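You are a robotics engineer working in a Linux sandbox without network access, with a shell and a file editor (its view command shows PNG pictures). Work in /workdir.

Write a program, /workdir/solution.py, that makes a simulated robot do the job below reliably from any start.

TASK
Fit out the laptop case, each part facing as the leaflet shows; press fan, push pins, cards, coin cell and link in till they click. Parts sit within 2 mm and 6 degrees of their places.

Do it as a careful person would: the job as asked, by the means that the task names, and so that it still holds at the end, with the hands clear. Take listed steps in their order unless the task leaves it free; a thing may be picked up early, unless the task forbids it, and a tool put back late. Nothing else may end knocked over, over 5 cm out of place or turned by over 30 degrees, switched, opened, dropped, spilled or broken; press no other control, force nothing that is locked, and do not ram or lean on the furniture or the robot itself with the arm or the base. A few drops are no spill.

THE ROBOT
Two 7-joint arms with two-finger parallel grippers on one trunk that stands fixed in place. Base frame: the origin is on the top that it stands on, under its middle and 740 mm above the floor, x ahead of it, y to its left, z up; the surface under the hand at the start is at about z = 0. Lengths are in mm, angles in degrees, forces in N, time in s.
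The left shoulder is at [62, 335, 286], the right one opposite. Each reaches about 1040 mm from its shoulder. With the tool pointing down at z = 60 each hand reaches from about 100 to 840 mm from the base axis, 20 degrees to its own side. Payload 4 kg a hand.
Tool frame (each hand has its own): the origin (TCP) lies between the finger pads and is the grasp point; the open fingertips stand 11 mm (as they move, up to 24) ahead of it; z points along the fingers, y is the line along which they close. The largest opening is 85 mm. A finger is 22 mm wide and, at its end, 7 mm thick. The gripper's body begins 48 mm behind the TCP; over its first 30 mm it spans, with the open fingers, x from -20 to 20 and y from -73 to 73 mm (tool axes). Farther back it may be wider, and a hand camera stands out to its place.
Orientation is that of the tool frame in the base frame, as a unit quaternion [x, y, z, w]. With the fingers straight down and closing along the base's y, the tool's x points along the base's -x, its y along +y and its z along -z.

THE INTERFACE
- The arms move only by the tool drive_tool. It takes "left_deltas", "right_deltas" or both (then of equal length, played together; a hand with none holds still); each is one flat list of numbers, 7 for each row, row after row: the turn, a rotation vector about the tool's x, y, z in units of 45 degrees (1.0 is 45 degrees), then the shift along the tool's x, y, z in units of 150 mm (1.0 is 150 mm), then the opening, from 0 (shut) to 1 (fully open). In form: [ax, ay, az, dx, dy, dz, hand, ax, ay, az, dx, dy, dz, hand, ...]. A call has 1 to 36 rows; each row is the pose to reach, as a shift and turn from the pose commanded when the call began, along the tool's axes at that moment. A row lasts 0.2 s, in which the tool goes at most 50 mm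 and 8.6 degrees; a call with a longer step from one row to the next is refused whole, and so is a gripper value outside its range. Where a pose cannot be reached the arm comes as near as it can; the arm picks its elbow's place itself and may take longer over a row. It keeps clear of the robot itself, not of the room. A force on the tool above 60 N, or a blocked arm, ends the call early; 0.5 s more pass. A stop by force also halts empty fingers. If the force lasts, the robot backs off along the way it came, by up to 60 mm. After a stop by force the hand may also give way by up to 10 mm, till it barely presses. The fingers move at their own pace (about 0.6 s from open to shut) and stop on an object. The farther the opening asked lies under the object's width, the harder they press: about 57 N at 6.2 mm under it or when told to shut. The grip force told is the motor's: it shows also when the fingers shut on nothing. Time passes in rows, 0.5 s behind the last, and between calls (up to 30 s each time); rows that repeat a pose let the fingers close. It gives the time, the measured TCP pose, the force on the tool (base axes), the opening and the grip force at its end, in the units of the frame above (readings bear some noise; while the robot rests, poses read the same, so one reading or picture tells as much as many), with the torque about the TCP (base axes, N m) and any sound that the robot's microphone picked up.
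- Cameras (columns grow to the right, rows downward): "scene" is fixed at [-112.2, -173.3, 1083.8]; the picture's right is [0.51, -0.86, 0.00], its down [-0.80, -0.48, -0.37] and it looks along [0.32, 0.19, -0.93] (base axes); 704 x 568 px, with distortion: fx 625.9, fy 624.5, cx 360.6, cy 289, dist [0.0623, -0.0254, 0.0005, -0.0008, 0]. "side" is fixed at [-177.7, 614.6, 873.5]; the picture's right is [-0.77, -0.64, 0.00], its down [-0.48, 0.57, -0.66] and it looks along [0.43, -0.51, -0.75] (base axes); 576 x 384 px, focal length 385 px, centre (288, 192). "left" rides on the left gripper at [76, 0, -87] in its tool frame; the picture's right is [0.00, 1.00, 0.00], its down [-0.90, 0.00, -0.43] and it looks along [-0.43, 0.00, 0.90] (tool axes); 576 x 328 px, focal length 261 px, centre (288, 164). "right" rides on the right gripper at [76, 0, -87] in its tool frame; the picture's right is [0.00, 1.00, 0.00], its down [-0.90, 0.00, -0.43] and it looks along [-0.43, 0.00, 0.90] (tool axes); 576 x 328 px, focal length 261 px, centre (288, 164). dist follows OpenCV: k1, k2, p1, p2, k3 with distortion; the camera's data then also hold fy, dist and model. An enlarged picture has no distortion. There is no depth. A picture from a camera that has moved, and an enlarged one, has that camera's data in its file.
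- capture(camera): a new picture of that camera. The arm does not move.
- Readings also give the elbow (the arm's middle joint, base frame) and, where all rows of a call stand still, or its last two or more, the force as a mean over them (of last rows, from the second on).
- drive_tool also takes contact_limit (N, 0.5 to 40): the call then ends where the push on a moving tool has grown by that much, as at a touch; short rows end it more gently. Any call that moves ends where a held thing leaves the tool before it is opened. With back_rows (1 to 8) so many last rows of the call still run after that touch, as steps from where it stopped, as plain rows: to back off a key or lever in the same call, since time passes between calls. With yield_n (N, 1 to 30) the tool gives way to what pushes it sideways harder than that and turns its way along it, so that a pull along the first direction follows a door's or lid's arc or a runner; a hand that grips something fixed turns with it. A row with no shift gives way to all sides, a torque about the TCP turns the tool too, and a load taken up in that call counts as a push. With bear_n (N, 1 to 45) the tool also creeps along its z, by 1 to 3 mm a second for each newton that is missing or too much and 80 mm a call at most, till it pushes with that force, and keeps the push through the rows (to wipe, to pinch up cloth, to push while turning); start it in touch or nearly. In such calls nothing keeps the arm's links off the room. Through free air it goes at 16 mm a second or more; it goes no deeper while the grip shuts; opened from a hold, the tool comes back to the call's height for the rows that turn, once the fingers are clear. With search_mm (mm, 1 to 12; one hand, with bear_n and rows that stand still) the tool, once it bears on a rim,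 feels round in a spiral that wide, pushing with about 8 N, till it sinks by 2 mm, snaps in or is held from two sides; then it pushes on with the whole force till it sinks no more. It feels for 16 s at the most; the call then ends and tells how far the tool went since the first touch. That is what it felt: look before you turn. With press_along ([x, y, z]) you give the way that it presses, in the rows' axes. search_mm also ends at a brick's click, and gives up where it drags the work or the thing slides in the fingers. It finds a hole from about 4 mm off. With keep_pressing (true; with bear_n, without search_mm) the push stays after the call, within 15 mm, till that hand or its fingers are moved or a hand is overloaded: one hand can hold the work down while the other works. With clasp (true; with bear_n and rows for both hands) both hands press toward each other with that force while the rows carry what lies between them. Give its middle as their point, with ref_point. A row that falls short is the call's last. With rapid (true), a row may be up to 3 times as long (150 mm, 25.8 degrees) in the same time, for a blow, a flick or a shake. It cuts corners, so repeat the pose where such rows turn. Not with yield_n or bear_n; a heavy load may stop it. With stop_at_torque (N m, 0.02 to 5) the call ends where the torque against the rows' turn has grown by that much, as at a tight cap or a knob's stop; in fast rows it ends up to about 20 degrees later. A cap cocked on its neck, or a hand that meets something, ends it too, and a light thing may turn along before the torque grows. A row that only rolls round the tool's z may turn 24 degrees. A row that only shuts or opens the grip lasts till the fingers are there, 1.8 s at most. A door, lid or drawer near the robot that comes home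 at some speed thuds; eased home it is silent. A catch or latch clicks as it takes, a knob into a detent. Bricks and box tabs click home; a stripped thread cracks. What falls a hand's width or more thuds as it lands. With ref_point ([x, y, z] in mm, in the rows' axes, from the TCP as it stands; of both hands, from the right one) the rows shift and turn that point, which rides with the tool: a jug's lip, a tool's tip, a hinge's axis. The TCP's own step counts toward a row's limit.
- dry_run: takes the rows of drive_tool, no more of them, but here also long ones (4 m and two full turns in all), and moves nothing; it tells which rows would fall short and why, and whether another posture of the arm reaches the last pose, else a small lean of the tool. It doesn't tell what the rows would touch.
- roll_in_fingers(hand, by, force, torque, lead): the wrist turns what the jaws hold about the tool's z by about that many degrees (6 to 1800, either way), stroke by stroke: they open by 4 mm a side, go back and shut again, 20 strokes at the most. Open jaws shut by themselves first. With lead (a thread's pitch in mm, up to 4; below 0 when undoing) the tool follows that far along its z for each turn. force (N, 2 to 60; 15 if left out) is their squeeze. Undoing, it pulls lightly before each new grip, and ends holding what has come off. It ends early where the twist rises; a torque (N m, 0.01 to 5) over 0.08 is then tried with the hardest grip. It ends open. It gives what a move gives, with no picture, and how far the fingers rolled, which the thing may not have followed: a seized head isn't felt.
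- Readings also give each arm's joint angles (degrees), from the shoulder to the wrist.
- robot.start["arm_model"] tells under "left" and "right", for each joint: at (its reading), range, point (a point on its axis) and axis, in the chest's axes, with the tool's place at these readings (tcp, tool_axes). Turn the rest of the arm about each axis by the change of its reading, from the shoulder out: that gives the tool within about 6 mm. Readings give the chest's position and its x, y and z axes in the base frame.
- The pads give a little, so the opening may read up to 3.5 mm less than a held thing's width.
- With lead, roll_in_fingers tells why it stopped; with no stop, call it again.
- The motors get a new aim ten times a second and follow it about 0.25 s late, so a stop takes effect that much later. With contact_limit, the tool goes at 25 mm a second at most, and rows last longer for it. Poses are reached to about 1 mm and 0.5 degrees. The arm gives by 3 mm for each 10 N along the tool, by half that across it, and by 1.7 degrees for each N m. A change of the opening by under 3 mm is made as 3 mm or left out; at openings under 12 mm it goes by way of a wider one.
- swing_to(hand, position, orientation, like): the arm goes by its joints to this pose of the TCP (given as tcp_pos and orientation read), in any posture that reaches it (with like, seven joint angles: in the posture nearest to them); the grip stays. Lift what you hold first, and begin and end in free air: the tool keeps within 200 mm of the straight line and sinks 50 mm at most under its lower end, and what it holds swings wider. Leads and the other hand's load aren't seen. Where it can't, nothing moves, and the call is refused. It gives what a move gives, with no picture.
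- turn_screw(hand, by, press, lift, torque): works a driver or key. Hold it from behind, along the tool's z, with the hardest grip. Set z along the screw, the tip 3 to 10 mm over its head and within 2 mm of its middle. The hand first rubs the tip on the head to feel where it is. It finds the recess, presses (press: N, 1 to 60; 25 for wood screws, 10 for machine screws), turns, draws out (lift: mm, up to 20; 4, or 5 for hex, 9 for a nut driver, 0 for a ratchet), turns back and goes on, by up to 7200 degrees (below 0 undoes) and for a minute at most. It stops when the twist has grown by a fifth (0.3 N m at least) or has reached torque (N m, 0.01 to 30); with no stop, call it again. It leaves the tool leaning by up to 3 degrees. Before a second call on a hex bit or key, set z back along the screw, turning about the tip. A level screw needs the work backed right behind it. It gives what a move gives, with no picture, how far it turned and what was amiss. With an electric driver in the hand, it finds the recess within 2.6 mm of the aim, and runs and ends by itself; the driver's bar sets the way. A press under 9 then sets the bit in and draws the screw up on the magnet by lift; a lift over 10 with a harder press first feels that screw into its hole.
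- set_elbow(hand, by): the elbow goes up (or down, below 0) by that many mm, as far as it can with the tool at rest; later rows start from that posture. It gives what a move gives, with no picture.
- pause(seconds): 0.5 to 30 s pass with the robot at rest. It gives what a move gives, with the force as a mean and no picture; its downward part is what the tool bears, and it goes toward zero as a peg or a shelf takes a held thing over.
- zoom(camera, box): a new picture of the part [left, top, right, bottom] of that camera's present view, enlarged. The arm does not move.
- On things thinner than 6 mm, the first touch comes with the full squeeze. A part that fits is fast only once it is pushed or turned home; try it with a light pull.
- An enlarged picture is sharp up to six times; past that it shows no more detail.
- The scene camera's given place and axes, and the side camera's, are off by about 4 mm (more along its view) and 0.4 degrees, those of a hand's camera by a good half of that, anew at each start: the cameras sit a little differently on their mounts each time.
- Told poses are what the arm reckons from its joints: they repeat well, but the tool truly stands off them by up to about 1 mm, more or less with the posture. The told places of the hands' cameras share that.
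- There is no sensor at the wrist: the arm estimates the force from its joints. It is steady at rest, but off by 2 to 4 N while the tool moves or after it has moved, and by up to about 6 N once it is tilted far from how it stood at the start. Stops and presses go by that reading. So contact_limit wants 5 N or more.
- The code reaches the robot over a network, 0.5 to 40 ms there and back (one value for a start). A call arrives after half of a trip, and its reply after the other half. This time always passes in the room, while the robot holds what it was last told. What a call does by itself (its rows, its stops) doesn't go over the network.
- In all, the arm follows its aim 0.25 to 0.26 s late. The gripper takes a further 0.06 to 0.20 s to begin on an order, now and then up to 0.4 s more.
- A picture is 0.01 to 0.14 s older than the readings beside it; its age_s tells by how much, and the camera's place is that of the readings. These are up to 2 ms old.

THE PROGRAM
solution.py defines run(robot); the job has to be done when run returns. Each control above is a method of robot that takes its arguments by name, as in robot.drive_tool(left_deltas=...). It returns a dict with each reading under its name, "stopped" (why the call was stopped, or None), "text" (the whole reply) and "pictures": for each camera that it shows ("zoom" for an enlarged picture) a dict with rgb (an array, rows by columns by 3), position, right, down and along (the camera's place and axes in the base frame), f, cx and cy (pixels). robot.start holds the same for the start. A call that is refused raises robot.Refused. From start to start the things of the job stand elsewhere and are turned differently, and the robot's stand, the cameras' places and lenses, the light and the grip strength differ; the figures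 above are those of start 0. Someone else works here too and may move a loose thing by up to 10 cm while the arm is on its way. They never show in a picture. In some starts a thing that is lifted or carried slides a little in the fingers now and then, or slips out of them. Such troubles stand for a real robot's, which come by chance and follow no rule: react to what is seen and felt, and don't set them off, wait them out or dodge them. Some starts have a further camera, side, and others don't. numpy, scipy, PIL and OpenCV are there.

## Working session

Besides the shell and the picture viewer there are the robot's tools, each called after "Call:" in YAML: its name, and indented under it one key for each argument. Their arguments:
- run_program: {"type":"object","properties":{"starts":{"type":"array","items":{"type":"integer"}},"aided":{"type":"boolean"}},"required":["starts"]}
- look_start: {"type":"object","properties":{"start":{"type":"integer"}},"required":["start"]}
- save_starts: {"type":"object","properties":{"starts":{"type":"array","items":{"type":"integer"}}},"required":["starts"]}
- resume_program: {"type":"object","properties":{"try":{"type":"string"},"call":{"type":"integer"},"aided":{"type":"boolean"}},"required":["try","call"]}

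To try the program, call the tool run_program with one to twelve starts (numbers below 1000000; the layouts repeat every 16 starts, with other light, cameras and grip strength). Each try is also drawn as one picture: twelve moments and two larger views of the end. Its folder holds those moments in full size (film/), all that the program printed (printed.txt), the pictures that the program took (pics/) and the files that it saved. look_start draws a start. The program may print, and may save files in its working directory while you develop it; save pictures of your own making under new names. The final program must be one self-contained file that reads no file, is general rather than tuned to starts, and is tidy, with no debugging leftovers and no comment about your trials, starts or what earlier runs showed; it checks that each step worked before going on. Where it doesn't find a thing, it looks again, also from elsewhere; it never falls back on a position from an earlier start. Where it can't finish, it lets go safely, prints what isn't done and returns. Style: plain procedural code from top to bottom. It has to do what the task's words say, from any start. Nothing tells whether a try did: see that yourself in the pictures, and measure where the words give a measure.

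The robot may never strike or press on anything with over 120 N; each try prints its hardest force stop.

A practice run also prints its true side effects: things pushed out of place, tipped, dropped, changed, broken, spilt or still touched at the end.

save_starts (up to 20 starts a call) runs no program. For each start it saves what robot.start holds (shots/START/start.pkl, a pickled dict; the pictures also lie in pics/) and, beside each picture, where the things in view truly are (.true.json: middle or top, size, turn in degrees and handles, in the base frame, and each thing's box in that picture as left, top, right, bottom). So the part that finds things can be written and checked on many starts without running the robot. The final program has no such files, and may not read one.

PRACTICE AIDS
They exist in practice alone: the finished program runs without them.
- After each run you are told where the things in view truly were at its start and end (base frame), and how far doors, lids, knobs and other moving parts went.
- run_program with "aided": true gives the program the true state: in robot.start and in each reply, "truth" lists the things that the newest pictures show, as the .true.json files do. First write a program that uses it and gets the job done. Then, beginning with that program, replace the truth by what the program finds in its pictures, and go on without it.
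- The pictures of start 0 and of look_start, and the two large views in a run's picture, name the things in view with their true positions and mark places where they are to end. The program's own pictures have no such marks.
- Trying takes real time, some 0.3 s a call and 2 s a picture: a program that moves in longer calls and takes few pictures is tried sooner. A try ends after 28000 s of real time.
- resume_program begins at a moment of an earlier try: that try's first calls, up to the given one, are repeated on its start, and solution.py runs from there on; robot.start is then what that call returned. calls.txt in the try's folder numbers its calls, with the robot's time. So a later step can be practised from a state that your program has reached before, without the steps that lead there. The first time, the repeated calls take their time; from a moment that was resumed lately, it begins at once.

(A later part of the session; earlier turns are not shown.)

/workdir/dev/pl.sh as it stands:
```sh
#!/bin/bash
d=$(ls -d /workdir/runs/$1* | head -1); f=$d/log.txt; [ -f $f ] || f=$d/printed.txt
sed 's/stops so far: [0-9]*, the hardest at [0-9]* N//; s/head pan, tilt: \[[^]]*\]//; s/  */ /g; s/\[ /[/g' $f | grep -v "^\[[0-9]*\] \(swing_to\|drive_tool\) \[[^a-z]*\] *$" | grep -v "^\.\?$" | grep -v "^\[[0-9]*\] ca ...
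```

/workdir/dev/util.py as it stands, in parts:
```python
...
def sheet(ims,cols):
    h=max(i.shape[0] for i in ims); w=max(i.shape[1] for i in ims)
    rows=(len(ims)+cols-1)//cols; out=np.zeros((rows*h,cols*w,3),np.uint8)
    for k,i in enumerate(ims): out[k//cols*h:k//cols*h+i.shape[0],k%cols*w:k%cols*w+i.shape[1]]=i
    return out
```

```bash
cd /workdir; bash dev/pl.sh 040_start203 170 | awk '/====== 0/{f=1} f' | head -62; echo; echo ==== 7;  bash dev/pl.sh 040_start7 170 | awk '/====== 0/{f=1} f' | head -45
```

```text
[144] ====== 0 speaker
[196] locate 2 speaker 0.94 [197.6 445.7 13.1] yaw -81 lean 0.3 moved 2 TRUE(198,446,18 yaw -81 tilt 0 z[13, 22])
[196] PLAN left tilt 22 cost 3.82 (0, 0, True) rise 0.0 spread 8.0 
[199] lower short 0.02 lat [-0.09 0.03] F [-1.9, -0.4, -0.1] False
[202] picked 22.1 18.7
[209] DROP at [-181. -60. 45.]
[209] failed: practice drop
[214] refused left [-41.1 -2.1 7.2 107.4 -6. 81.1 -6.3] -> [-90. -16. 0. 92. -0. 104. 0.] [255. 498. 318.] [60. 520. 456.] other [-48.1 -16. 1.2 92.2 0.5 103.6 -0.6]
[227] changes 3 0.032
[227] seek speaker 0.97(187,502,11) 0.38(172,257,1)
[248] changes 4 0.016
[248] seek speaker 0.97(187,502,11) 0.38(172,257,1)
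[258] changes 5 0.009
[258] seek speaker 0.97(187,502,11) 0.38(172,257,1)
[266] changes 6 0.035
[266] seek speaker 0.97(187,502,11) 0.38(172,257,1)
[273] changes 7 0.002
[273] seek speaker 0.97(187,502,11) 0.38(172,257,1)
[279] refused left [-59.7 0.3 -9.2 88.6 1. 91.6 50. ] -> [43. 13. 0. 76. 9. 82. -43.] [255. 573. 403.] [429. 50. 399.] other [-47.6 -16.1 1.6 92.2 0.5 103.6 -0.6]
[286] changes 8 0.010
[286] seek speaker 0.97(187,502,11) 0.38(172,257,1)
[292] changes 9 0.000
[292] seek speaker 0.97(187,502,11) 0.38(172,257,1)
[298] changes 10 0.000
[298] seek speaker 0.97(187,502,11) 0.38(172,257,1)
[309] changes 11 0.011
[309] seek speaker 0.97(187,502,11) 0.38(172,257,1)
[320] changes 12 0.001
[320] seek speaker 0.97(187,502,11) 0.38(172,257,1)
[330] locate 14 speaker 0.91 [189.1 501.1 14. ] yaw -81 lean 0.3 moved 2 TRUE(189,501,18 yaw -81 tilt 0 z[13, 22])
[330] PLAN left tilt 22 cost 3.75 (0, 0, True) rise 0.0 spread 8.0 
[334] lower short 0.38 lat [0.31 0.04] F [-2.0, 1.7, 1.1] False
[336] picked 22.1 18.4
[343] inhand 15 speaker [-0.03 -0.07 -0.09 -0.14 -0.01 0.05] [0.88]
[346] lower short -0.08 lat [-0.15 0.31] F [-2.3, 1.1, -0.3] False
[369] CHECK 19 [0.41 -0.34 0.8 ] [0.97 0.91] TRUE(170,185,16 yaw -90 tilt 0 z[11, 20])
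[369] ====== 1 speaker
[379] locate 21 speaker 0.3 [172.6 257.5 5.4] yaw 88 lean 2.3 moved 1 TRUE(174,258,5 yaw 88 tilt 180 z[0, 9])
[440] refused left [12.2 1.4 11.5 84.5 7.4 87.4 -31.3] -> [-90. -16. 0. 92. -0. 104. 0.] [422. 363. 424.] [60. 520. 456.] other [-47.9 -16. 1.5 92.2 0.4 103.7 -0.3]
[489] seek speaker
[489] seek speaker 0.38(174,263,16) 0.51(292,17,5) 0.48(169,200,6) 0.38(405,532,4)
[514] locate 23 speaker 0.37 [287. 39. 10.5] yaw 0 lean 36.6 moved 22 TRUE(170,185,16 yaw -90 tilt 0 z[11, 20])
[560] locate 25 speaker 0.87 [168.6 184.1 11. ] yaw 90 lean 0.6 moved 16 TRUE(170,185,16 yaw -90 tilt 0 z[11, 20])
[560] failed impossible
[578] RIVAL speaker 0.32 -> 0.41 [-0.3 32.3 0.1 0.4 -0.2 1.1]
[578] RIVAL speaker 0.36 -> 0.45 [-0.5 23.3 0.2 0.5 0.1 1.3]
[578] RIVAL speaker 0.35 -> 0.48 [2.6 24.4 1.1 0.9 -2. -3. ]
[578] RIVAL speaker 0.37 -> 0.48 [-0.5 27.3 -0.1 -0.3 0. 1.1]
[578] locate 27 speaker 0.48 [412.3 501.2 27.6] yaw 12 lean 98.2 moved 31 TRUE(174,258,5 yaw 88 tilt 180 z[0, 9])
[619] locate 29 speaker 0.32 [172.2 256.4 2.9] yaw 87 lean 26.2 moved 7 TRUE(174,258,5 yaw 88 tilt 180 z[0, 9])
[714] seek speaker
[714] seek speaker 0.25(174,257,6) 0.28(291,18,5) 0.35(401,516,1)
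[732] locate 31 speaker 0.28 [403.5 516.2 8.2] yaw -170 lean 33.9 moved 3 TRUE(174,258,5 yaw 88 tilt 180 z[0, 9])
[771] RIVAL speaker 0.26 -> 0.34 [-1.2 32.4 -1.9 -2.7 -6.1 0.1]
[771] RIVAL speaker 0.3 -> 0.41 [-0.9 -7.3 -0.2 1.2 -1.3 -1.9]
[771] locate 33 speaker 0.41 [289.4 12.8 18. ] yaw 0 lean 52.4 moved 6 TRUE(170,185,16 yaw -90 tilt 0 z[11, 20])
[805] locate 35 speaker 0.35 [173.5 258.9 3.6] yaw 90 lean 27.0 moved 2 TRUE(174,258,5 yaw 88 tilt 180 z[0, 9])
[881] seek speaker
[881] seek speaker 0.29(170,200,7) 0.38(415,480,17)
[902] locate 37 speaker 0.26 [399.6 506.5 29.8] yaw 2 lean 31.0 moved 30 TRUE(174,258,5 yaw 88 tilt 180 z[0, 9])
[902] failed: no speaker was found within reach
[948] locate 39 speaker 0.9 [168.7 184. 11.2] yaw 90 lean 0.3 moved 17 TRUE(170,185,16 yaw -90 tilt 0 z[11, 20])

==== 7
[131] ====== 0 speaker
[181] locate 2 speaker 0.97 [194.9 505.4 13.5] yaw -90 lean 0.1 moved 1 TRUE(195,505,18 yaw -90 tilt 0 z[13, 22])
[181] PLAN left tilt 15 cost 3.06 (0, 0, True) rise 0.0 spread 8.0 
[184] lower short 0.04 lat [0.5 0.16] F [1.0, 0.5, 0.0] False
[187] picked 21.9 15.7
[194] DROP at [-187. -70. 39.]
[194] failed: practice drop
[208] changes 3 0.025
[208] seek speaker 0.95(194,450,13) 0.31(223,277,17)
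[226] changes 4 0.014
[226] seek speaker 0.95(194,450,13) 0.31(223,277,17)
[231] changes 5 0.008
[231] seek speaker 0.95(194,450,13) 0.31(223,277,17)
[243] changes 6 0.059
[243] seek speaker 0.95(194,450,13) 0.31(223,277,17) 0.34(220,359,17)
[249] changes 7 0.027
[249] seek speaker 0.95(194,450,13) 0.31(223,277,17) 0.34(220,359,17)
[255] refused left [-59.5 1.2 -14. 87.5 -0.8 89.8 44.7] -> [33. 15. 0. 74. 7. 81. -34.] [294. 560. 405.] [479. 101. 399.] other [-28.8 -16.1 0.8 92.3 0.2 103.5 -0.2]
[262] changes 8 0.010
[262] seek speaker 0.95(194,450,13) 0.31(223,277,17) 0.34(220,359,17)
[266] changes 9 0.001
[266] seek speaker 0.95(194,450,13) 0.31(223,277,17) 0.34(220,359,17)
[273] changes 10 0.006
[273] seek speaker 0.95(194,450,13) 0.31(223,277,17) 0.34(220,359,17)
[284] changes 11 0.000
[284] seek speaker 0.95(194,450,13) 0.31(223,277,17) 0.34(220,359,17)
[295] changes 12 0.001
[295] seek speaker 0.95(194,450,13) 0.31(223,277,17) 0.34(220,359,17)
[305] locate 14 speaker 0.92 [194.9 449.2 13.1] yaw -90 lean 0.3 moved 1 TRUE(195,449,18 yaw -90 tilt 0 z[13, 22])
[305] PLAN left tilt 15 cost 3.3 (0, 0, True) rise 0.0 spread 8.0 
[308] lower short 0.27 lat [-0.14 0.17] F [1.7, -0.3, -2.0] False
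[311] picked 21.9 16.4
[317] inhand 15 speaker [0.02 -0.22 0.07 -0.15 0.06 0.06] [0.9]
[320] lower short 0.22 lat [0.21 -0.09] F [1.2, 0.7, -0.2] False
[329] refused left [-44.5 -2.2 8.4 108. -3.4 78.8 -3.7] -> [-90. -16. 0. 92. 0. 104. 0.] [234. 528. 312.] [60. 520. 456.] other [-29.1 -15.9 0.6 92.1 0.3 103.8 -0.1]
[343] CHECK 19 [0.26 -0. 0.34] [0.95 0.94] TRUE(220,234,16 yaw -90 tilt 0 z[11, 20])
[343] ====== 1 speaker
[358] locate 21 speaker 0.13 [220.9 360.2 16.9] yaw 1 lean 26.6 moved 1 TRUE(224,287,11 yaw -93 tilt 90 z[0, 22])
[373] locate 23 speaker 0.24 [218.1 284. -0.2] yaw -91 lean 22.0 moved 8 TRUE(224,287,11 yaw -93 tilt 90 z[0, 22])
[389] refused left [-92.7 -1.9 7.4 116.6 -15.5 79.5 107. ] -> [-144. -14. 0. 105. -13. 100. 144.] [106. 543. 285.] [-25. 474. 396.] other [-28.6 -16. 1.2 92.1 0. 103.8 -0
[405] refused left [-13.6 0.7 -23.7 91.6 -1.9 77.5 -9.2] -> [124. -10. 0. 100. 12. 95. -124.] [421. 254. 390.] [-6. 118. 398.] other [-28.6 -16. 1.2 92.1 0. 103.8 -0.3]
[408] refused left [0.5 0.3 -36. 99.7 5.2 71.3 -38.5] -> [63. -2. 0. 109. 12. 65. -68.] [357. 139. 347.] [260. 60. 309.] other [-28.6 -16. 1.2 92.1 0. 103.8 -0.3]
[426] refused left [4.6 1.8 11. 84.1 6. 86. -24.3] -> [-90. -16. 0. 92. 0. 104. 0.] [427. 400. 424.] [60. 520. 456.] other [-28.6 -16. 1.2 92.1 0. 103.8 -0.3]
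[452] seek speaker
[452] seek speaker 0.48(219,249,6) 0.33(222,283,-0) 0.44(415,484,17) 0.38(409,343,2)
```

```bash
cd /workdir; bash dev/pl.sh 040_start202 170 | awk '/====== 0/{f=1} f' | head -36; echo ...; bash dev/pl.sh 040_start202 170 | awk '/====== 3/{f=1} f' | head -40
```

```text
[144] ====== 0 speaker
[198] locate 2 speaker 0.89 [173. 682.4 13.8] yaw -99 lean 0.5 moved 3 TRUE(173,683,18 yaw -99 tilt 0 z[13, 22])
[198] PLAN left tilt 30 cost 4.48 (0, 0, True) rise 0.0 spread 8.0 
[202] lower short -0.18 lat [-0.04 0.47] F [1.4, -1.3, -0.9] False
[205] picked 22.0 18.0
[212] DROP at [-187. -65. 44.]
[212] failed: practice drop
[225] changes 3 0.036
[225] seek speaker 0.96(162,628,2) 0.93(171,340,11)
[241] locate 5 speaker 0.96 [167.7 340.1 11.5] yaw -102 lean 0.5 moved 3 TRUE(169,340,16 yaw -102 tilt 0 z[11, 20])
[248] locate 7 speaker 0.93 [167.7 340.3 11.7] yaw -102 lean 0.5 moved 0 TRUE(169,340,16 yaw -102 tilt 0 z[11, 20])
[263] locate 9 speaker 0.88 [163.8 627.1 13.1] yaw -99 lean 0.1 moved 2 TRUE(164,628,18 yaw -99 tilt 0 z[13, 22])
[263] PLAN left tilt 30 cost 4.49 (0, 0, True) rise 0.0 spread 8.0 
[267] lower short -0.3 lat [-0.41 0.09] F [1.7, 0.6, 0.4] False
[270] picked 22.0 17.2
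[276] inhand 10 speaker [-0.03 0.25 -0.16 -0.4 -0.07 0.15] [0.8]
[281] lower short 8.61 lat [0.09 0.11] F [0.4, -1.8, -0.7] True
[282] inhand 12 speaker [0.01 -0.05 0.02 -0.14 -0.05 0.15] [0.79]
[287] lower short 8.54 lat [-0.06 0.13] F [1.2, -1.0, -0.4] True
[288] inhand 14 speaker [0.03 -0.15 -0. -0.1 -0.04 -0.02] [0.81]
[292] lower short 8.34 lat [-0.1 0.45] F [0.9, -1.6, 0.2] True
[293] failed: the part did not go into its seat
[295] failed: there is nowhere to lay the part down
[295] failed: there is nowhere to lay the part down
[295] failed: there is nowhere to lay the part down
[295] failed: there is nowhere to lay the part down
[295] failed: there is nowhere to lay the part down
[295] failed: there is nowhere to lay the part down
[295] GAVE UP 0
[295] failed: there is nowhere to lay the part down
[295] failed: there is nowhere to lay the part down
[295] ====== 1 speaker
[303] drive_tool [178.41 199.4 268.61] [-0.5, -0.8, -0.1] heard: thud
[304] changes 16 0.000
[304] seek speaker
[306] changes 17 0.031
...
[790] ====== 3 hinge
[794] refused left [24.2 -1.2 -10.6 133.8 6.8 45.3 -37.4] -> [69. -22. 0. 131. 13. 66. -73.] [264. 218. 185.] [178. 200. 269.] other [-9.7 -15.7 0.6 92. 0. 103.8 0.3]
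[820] locate 62 hinge 0.68 [155.3 226.2 11.8] yaw 49 lean 1.3 moved 17 TRUE(154,229,16 yaw 49 tilt 0 z[11, 20])
[847] locate 64 hinge 0.71 [156.4 225.7 13. ] yaw 49 lean 8.6 moved 1 TRUE(154,229,16 yaw 49 tilt 0 z[11, 20])
[868] locate 66 hinge 0.7 [154.7 227.6 11.2] yaw 50 lean 2.2 moved 3 TRUE(154,229,16 yaw 49 tilt 0 z[11, 20])
[890] locate 68 hinge 0.71 [156.7 226.9 12.4] yaw 49 lean 1.6 moved 2 TRUE(154,229,16 yaw 49 tilt 0 z[11, 20])
[907] locate 70 hinge 0.71 [155.4 226.8 12.4] yaw 49 lean 1.0 moved 1 TRUE(154,229,16 yaw 49 tilt 0 z[11, 20])
[907] PLAN right tilt 15 cost 6.15 (0, 0, True) rise 3.9 spread 8.0 
[912] lower short 0.68 lat [0.36 -0.04] F [2.8, -1.1, 2.1] False
[916] pick failed grip 39.7 (np.float64(37.2), 37.6, 0.7, [1.6, 0.8, 2.2])
[916] failed: the grip did not take
[922] locate 72 hinge 0.72 [155.4 226.8 12.6] yaw 49 lean 0.8 moved 0 TRUE(154,229,16 yaw 49 tilt 0 z[11, 20])
[922] PLAN right tilt 15 cost 10.0 (0, 0, True) rise 3.6 spread 8.0 
[928] lower short 2.02 lat [0.34 0.77] F [2.5, -0.1, 4.3] False
[931] pick failed grip 39.7 (np.float64(37.2), 38.0, 0.7, [2.1, -0.4, 5.1])
[931] failed: the grip did not take
[940] locate 74 hinge 0.77 [154.9 226.8 11.7] yaw 49 lean 1.0 moved 0 TRUE(154,229,16 yaw 49 tilt 0 z[11, 20])
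[946] locate 76 hinge 0.76 [154.5 226.9 11. ] yaw 49 lean 1.4 moved 0 TRUE(154,229,16 yaw 49 tilt 0 z[11, 20])
[974] refused left [66.3 3.5 -9.9 87.6 1.7 96. -76. ] -> [156. -6. 0. 99. 9. 103. -156.] [139. 41. 393.] [-91. 212. 394.] other [-9.7 -15.7 0.6 92.1 0. 103.7 0.4]
[1022] seek hinge 0.51(175,704,0)
[1022] seek hinge 0.51(175,704,0) 0.63(154,226,13) 0.82(166,63,13) 0.66(324,306,19) 0.61(357,491,14)
[1047] refused left [-11.6 0.1 -8. 112.5 0.4 67.6 -41.7] -> [81. 15. 0. 134. 0. 31. -81.] [347. 348. 276.] [101. 63. 112.] other [-9.4 -15.7 0.7 91.9 0. 103.8 0. ]
[1052] refused left [41. 2. -9.7 125.1 0.3 53. -66. ] -> [81. 15. 0. 134. 0. 31. -81.] [226. 125. 207.] [101. 63. 112.] other [-9.4 -15.6 0.7 91.9 0. 103.8 0. ]
[1060] locate 78 hinge 0.51 [165.8 63.1 4.5] yaw 0 lean 2.3 moved 0 TRUE(154,229,16 yaw 49 tilt 0 z[11, 20])
[1060] failed impossible
[1073] changes 79 0.002
[1073] seek hinge 0.63(154,226,13) 0.66(324,306,19) 0.61(357,491,14)
[1075] changes 80 0.052
[1075] seek hinge 0.63(154,226,13) 0.66(324,306,19) 0.61(357,491,14)
[1081] changes 81 0.024
[1081] seek hinge 0.63(154,226,13) 0.66(324,306,19) 0.61(357,491,14)
[1105] changes 82 0.018
[1105] seek hinge 0.63(154,226,13) 0.66(324,306,19) 0.61(357,491,14)
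[1123] changes 83 0.011
[1123] seek hinge 0.63(154,226,13) 0.66(324,306,19) 0.61(357,491,14)
[1142] changes 84 0.025
[1142] seek hinge 0.63(154,226,13) 0.66(324,306,19) 0.61(357,491,14)
[1152] changes 85 0.002
[1152] seek hinge 0.63(154,226,13) 0.66(324,306,19) 0.61(357,491,14)
[1160] changes 86 0.076
```

```bash
cd /workdir; python3 - <<'E'
import sys,glob,cv2; sys.path.insert(0,'dev')
from util import sheet
L=[('203',20),('203',21),('203',3),('7',22),('7',23),('7',3),('202',4),('202',7),('202',69),('202',70),('202',75),('202',76)]
ims=[cv2.imread(glob.glob(f'runs/040_start{s}/o{n:03d}_*.png')[0]) for s,n in L]
cv2.imwrite('/tmp/a.png',sheet(ims,3))
E
```

```text
(no output)
```

View /tmp/a.png

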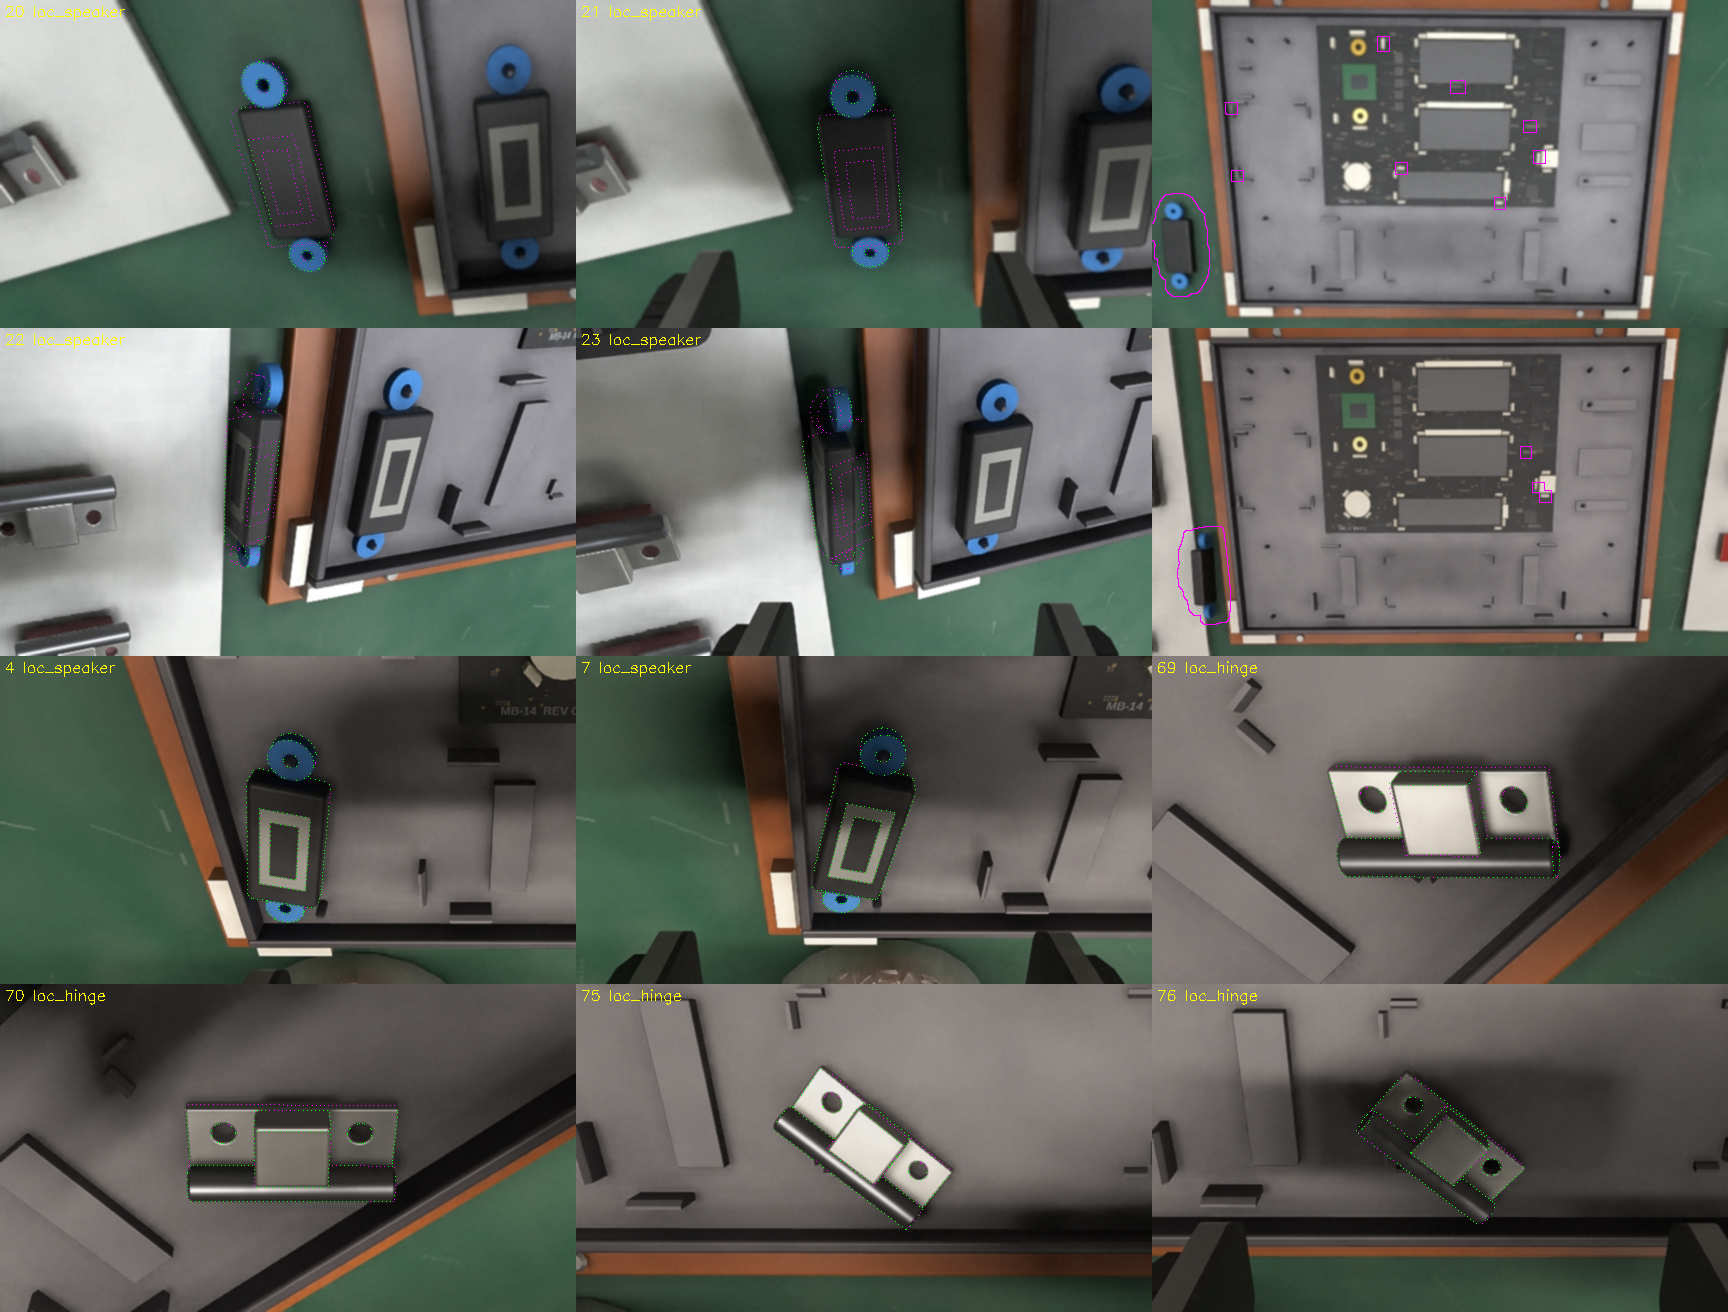

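```bash
cd /workdir; for s in 6 16 29; do echo "== $s"; grep -E "======|failed|stage" runs/040_start$s/log.txt | grep -v "practice drop" | awk '/======/{h=$0;next}{if(h)print h; h=""; print "   " $0}' | cut -c1-130; done; echo; for f in runs/*/log.txt; do awk '/======/{h=($0~/hinge/)} h&&/PLAN/{p=$0} h&&/picked|pick failed/{print p " => " $0}' $f; done | grep -E "\(1, |failed|rise [1-9]" | cut -c1-190
```

```text
== 6
[317] ====== 2 hinge
   [332] PLAN right tilt 15 cost 14.99 (1, 0, True) rise 0.0 spread 8.0 ('stage', array([110., 148.]))
   [382] pick failed grip 39.7 (np.float64(37.2), 37.7, 0.1, [-1.1, -1.4, 1.3])
   [382] failed: the grip did not take
[559] ====== 3 hinge
   [770] PLAN left tilt 22 cost 15.89 (0, 0, True) rise 0.0 spread 8.0 ('stage', array([110., 148.]))
[1043] ====== 5 touchpad
   [1124] PLAN right tilt 0 cost 14.17 (0, 0, False) rise 0.96 spread 8.0 ('stage', array([ 86., 124.]))
[1266] ====== 7 sink
   [1293] pick failed grip 10.0 (np.float64(7.5), 8.1, 0.1, [-0.8, 1.0, 6.0])
   [1293] failed: the grip did not take
[1378] ====== 8 pin
   [1462] failed impossible
   [1485] PLAN left tilt 0 cost 10.98 ('head', -7) rise 0.0 spread 8.0 ('stage', array([ 180., -116.]))
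[1565] ====== 9 pin
   [1630] PLAN right tilt 8 cost 15.35 ('ends', 0) rise 0.0 spread 3.5 ('stage', array([108., 100.]))
[1818] ====== 11 memory
   [1930] failed: the part is not home
== 16
[527] ====== 3 hinge
   [586] PLAN left tilt 30 cost 15.97 (0, 0, True) rise 0.0 spread 8.0 ('stage', array([  60., -147.]))
[1225] ====== 9 pin
   [1251] PLAN right tilt 15 cost 15.05 ('head', 7) rise 1.41 spread 8.0 ('stage', array([ 107., -172.]))
   [1260] pick failed grip 11 (5.0, 5.2, 3.7, [1.8, -4.7, 6.2])
   [1260] failed: the grip did not take
   [1268] PLAN right tilt 15 cost 19.57 ('head', 7) rise 1.9 spread 8.0 ('stage', array([ 107., -172.]))
   [1276] pick failed grip 11 (5.0, 7.2, 24.5, [-1.9, -2.7, 8.5])
   [1276] failed: the part was not lifted
   [1294] pick failed grip 11 (5.0, 6.0, 0.2, [0.1, -0.2, 1.4])
   [1294] failed: the grip did not take
   [1301] PLAN right tilt 22 cost 19.46 ('head', 0) rise 2.06 spread 8.0 ('stage', array([ 107., -172.]))
   [1388] PLAN right tilt 0 cost 17.04 ('ends', -7) rise 0.0 spread 8.0 ('stage', array([ 491., -265.]))
== 29
[974] ====== 7 sink
   [1070] pick failed grip 10.0 (np.float64(7.5), 8.0, 0.2, [-0.2, -1.2, 5.5])
   [1070] failed: the grip did not take
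[1110] ====== 8 pin
   [1136] PLAN right tilt 0 cost 11.49 ('head', 0) rise 0.0 spread 8.0 ('stage', array([  60., -586.]))
[1270] ====== 9 pin
   [1299] PLAN right tilt 35 cost 11.43 (11, 1) rise 0.0 spread 8.0 ('stage', array([ 135., -611.]))
[1765] ====== 13 storage
   [1774] failed: there is no second view

[299] PLAN right tilt 15 cost 14.16 (1, 0, True) rise 0.0 spread 8.0 ('stage', array([109., 171.])) => [307] picked 19.2 17.3
[402] PLAN left tilt 18 cost 5.18 (0, 0, True) rise 0.0 spread 8.0  => [415] pick failed grip 39.7 (np.float64(37.2), 38.4, 0.0, [0.1, -1.2, 1.0])
[422] PLAN left tilt 19 cost 9.15 (0, 0, True) rise 0.0 spread 8.0  => [456] pick failed grip 39.7 (np.float64(37.2), 38.4, 2.5, [1.5, -3.0, 3.9])
[431] PLAN right tilt 15 cost 15.86 (1, 0, True) rise 0.0 spread 8.0 ('stage', array([109., 170.])) => [439] picked 19.2 17.2
[602] PLAN left tilt 30 cost 18.71 (1, 0, True) rise 0.0 spread 8.0 ('stage', array([ 86., 507.])) => [611] picked 19.3 18.7
[365] PLAN left tilt 0 cost 13.13 (1, 0, True) rise 0.0 spread 8.0 ('stage', array([496., 204.])) => [374] picked 19.1 17.1
[689] PLAN right tilt 15 cost 6.57 (0, 0, True) rise 3.9 spread 8.0  => [696] pick failed grip 39.7 (np.float64(37.2), 37.2, 0.1, [-1.0, -0.2, 3.1])
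[907] PLAN right tilt 15 cost 6.15 (0, 0, True) rise 3.9 spread 8.0  => [916] pick failed grip 39.7 (np.float64(37.2), 37.6, 0.7, [1.6, 0.8, 2.2])
[922] PLAN right tilt 15 cost 10.0 (0, 0, True) rise 3.6 spread 8.0  => [931] pick failed grip 39.7 (np.float64(37.2), 38.0, 0.7, [2.1, -0.4, 5.1])
[332] PLAN right tilt 15 cost 14.99 (1, 0, True) rise 0.0 spread 8.0 ('stage', array([110., 148.])) => [340] picked 19.2 16.1
[374] PLAN right tilt 15 cost 2.78 (0, 0, True) rise 0.1 spread 8.0  => [382] pick failed grip 39.7 (np.float64(37.2), 37.7, 0.1, [-1.1, -1.4, 1.3])
```

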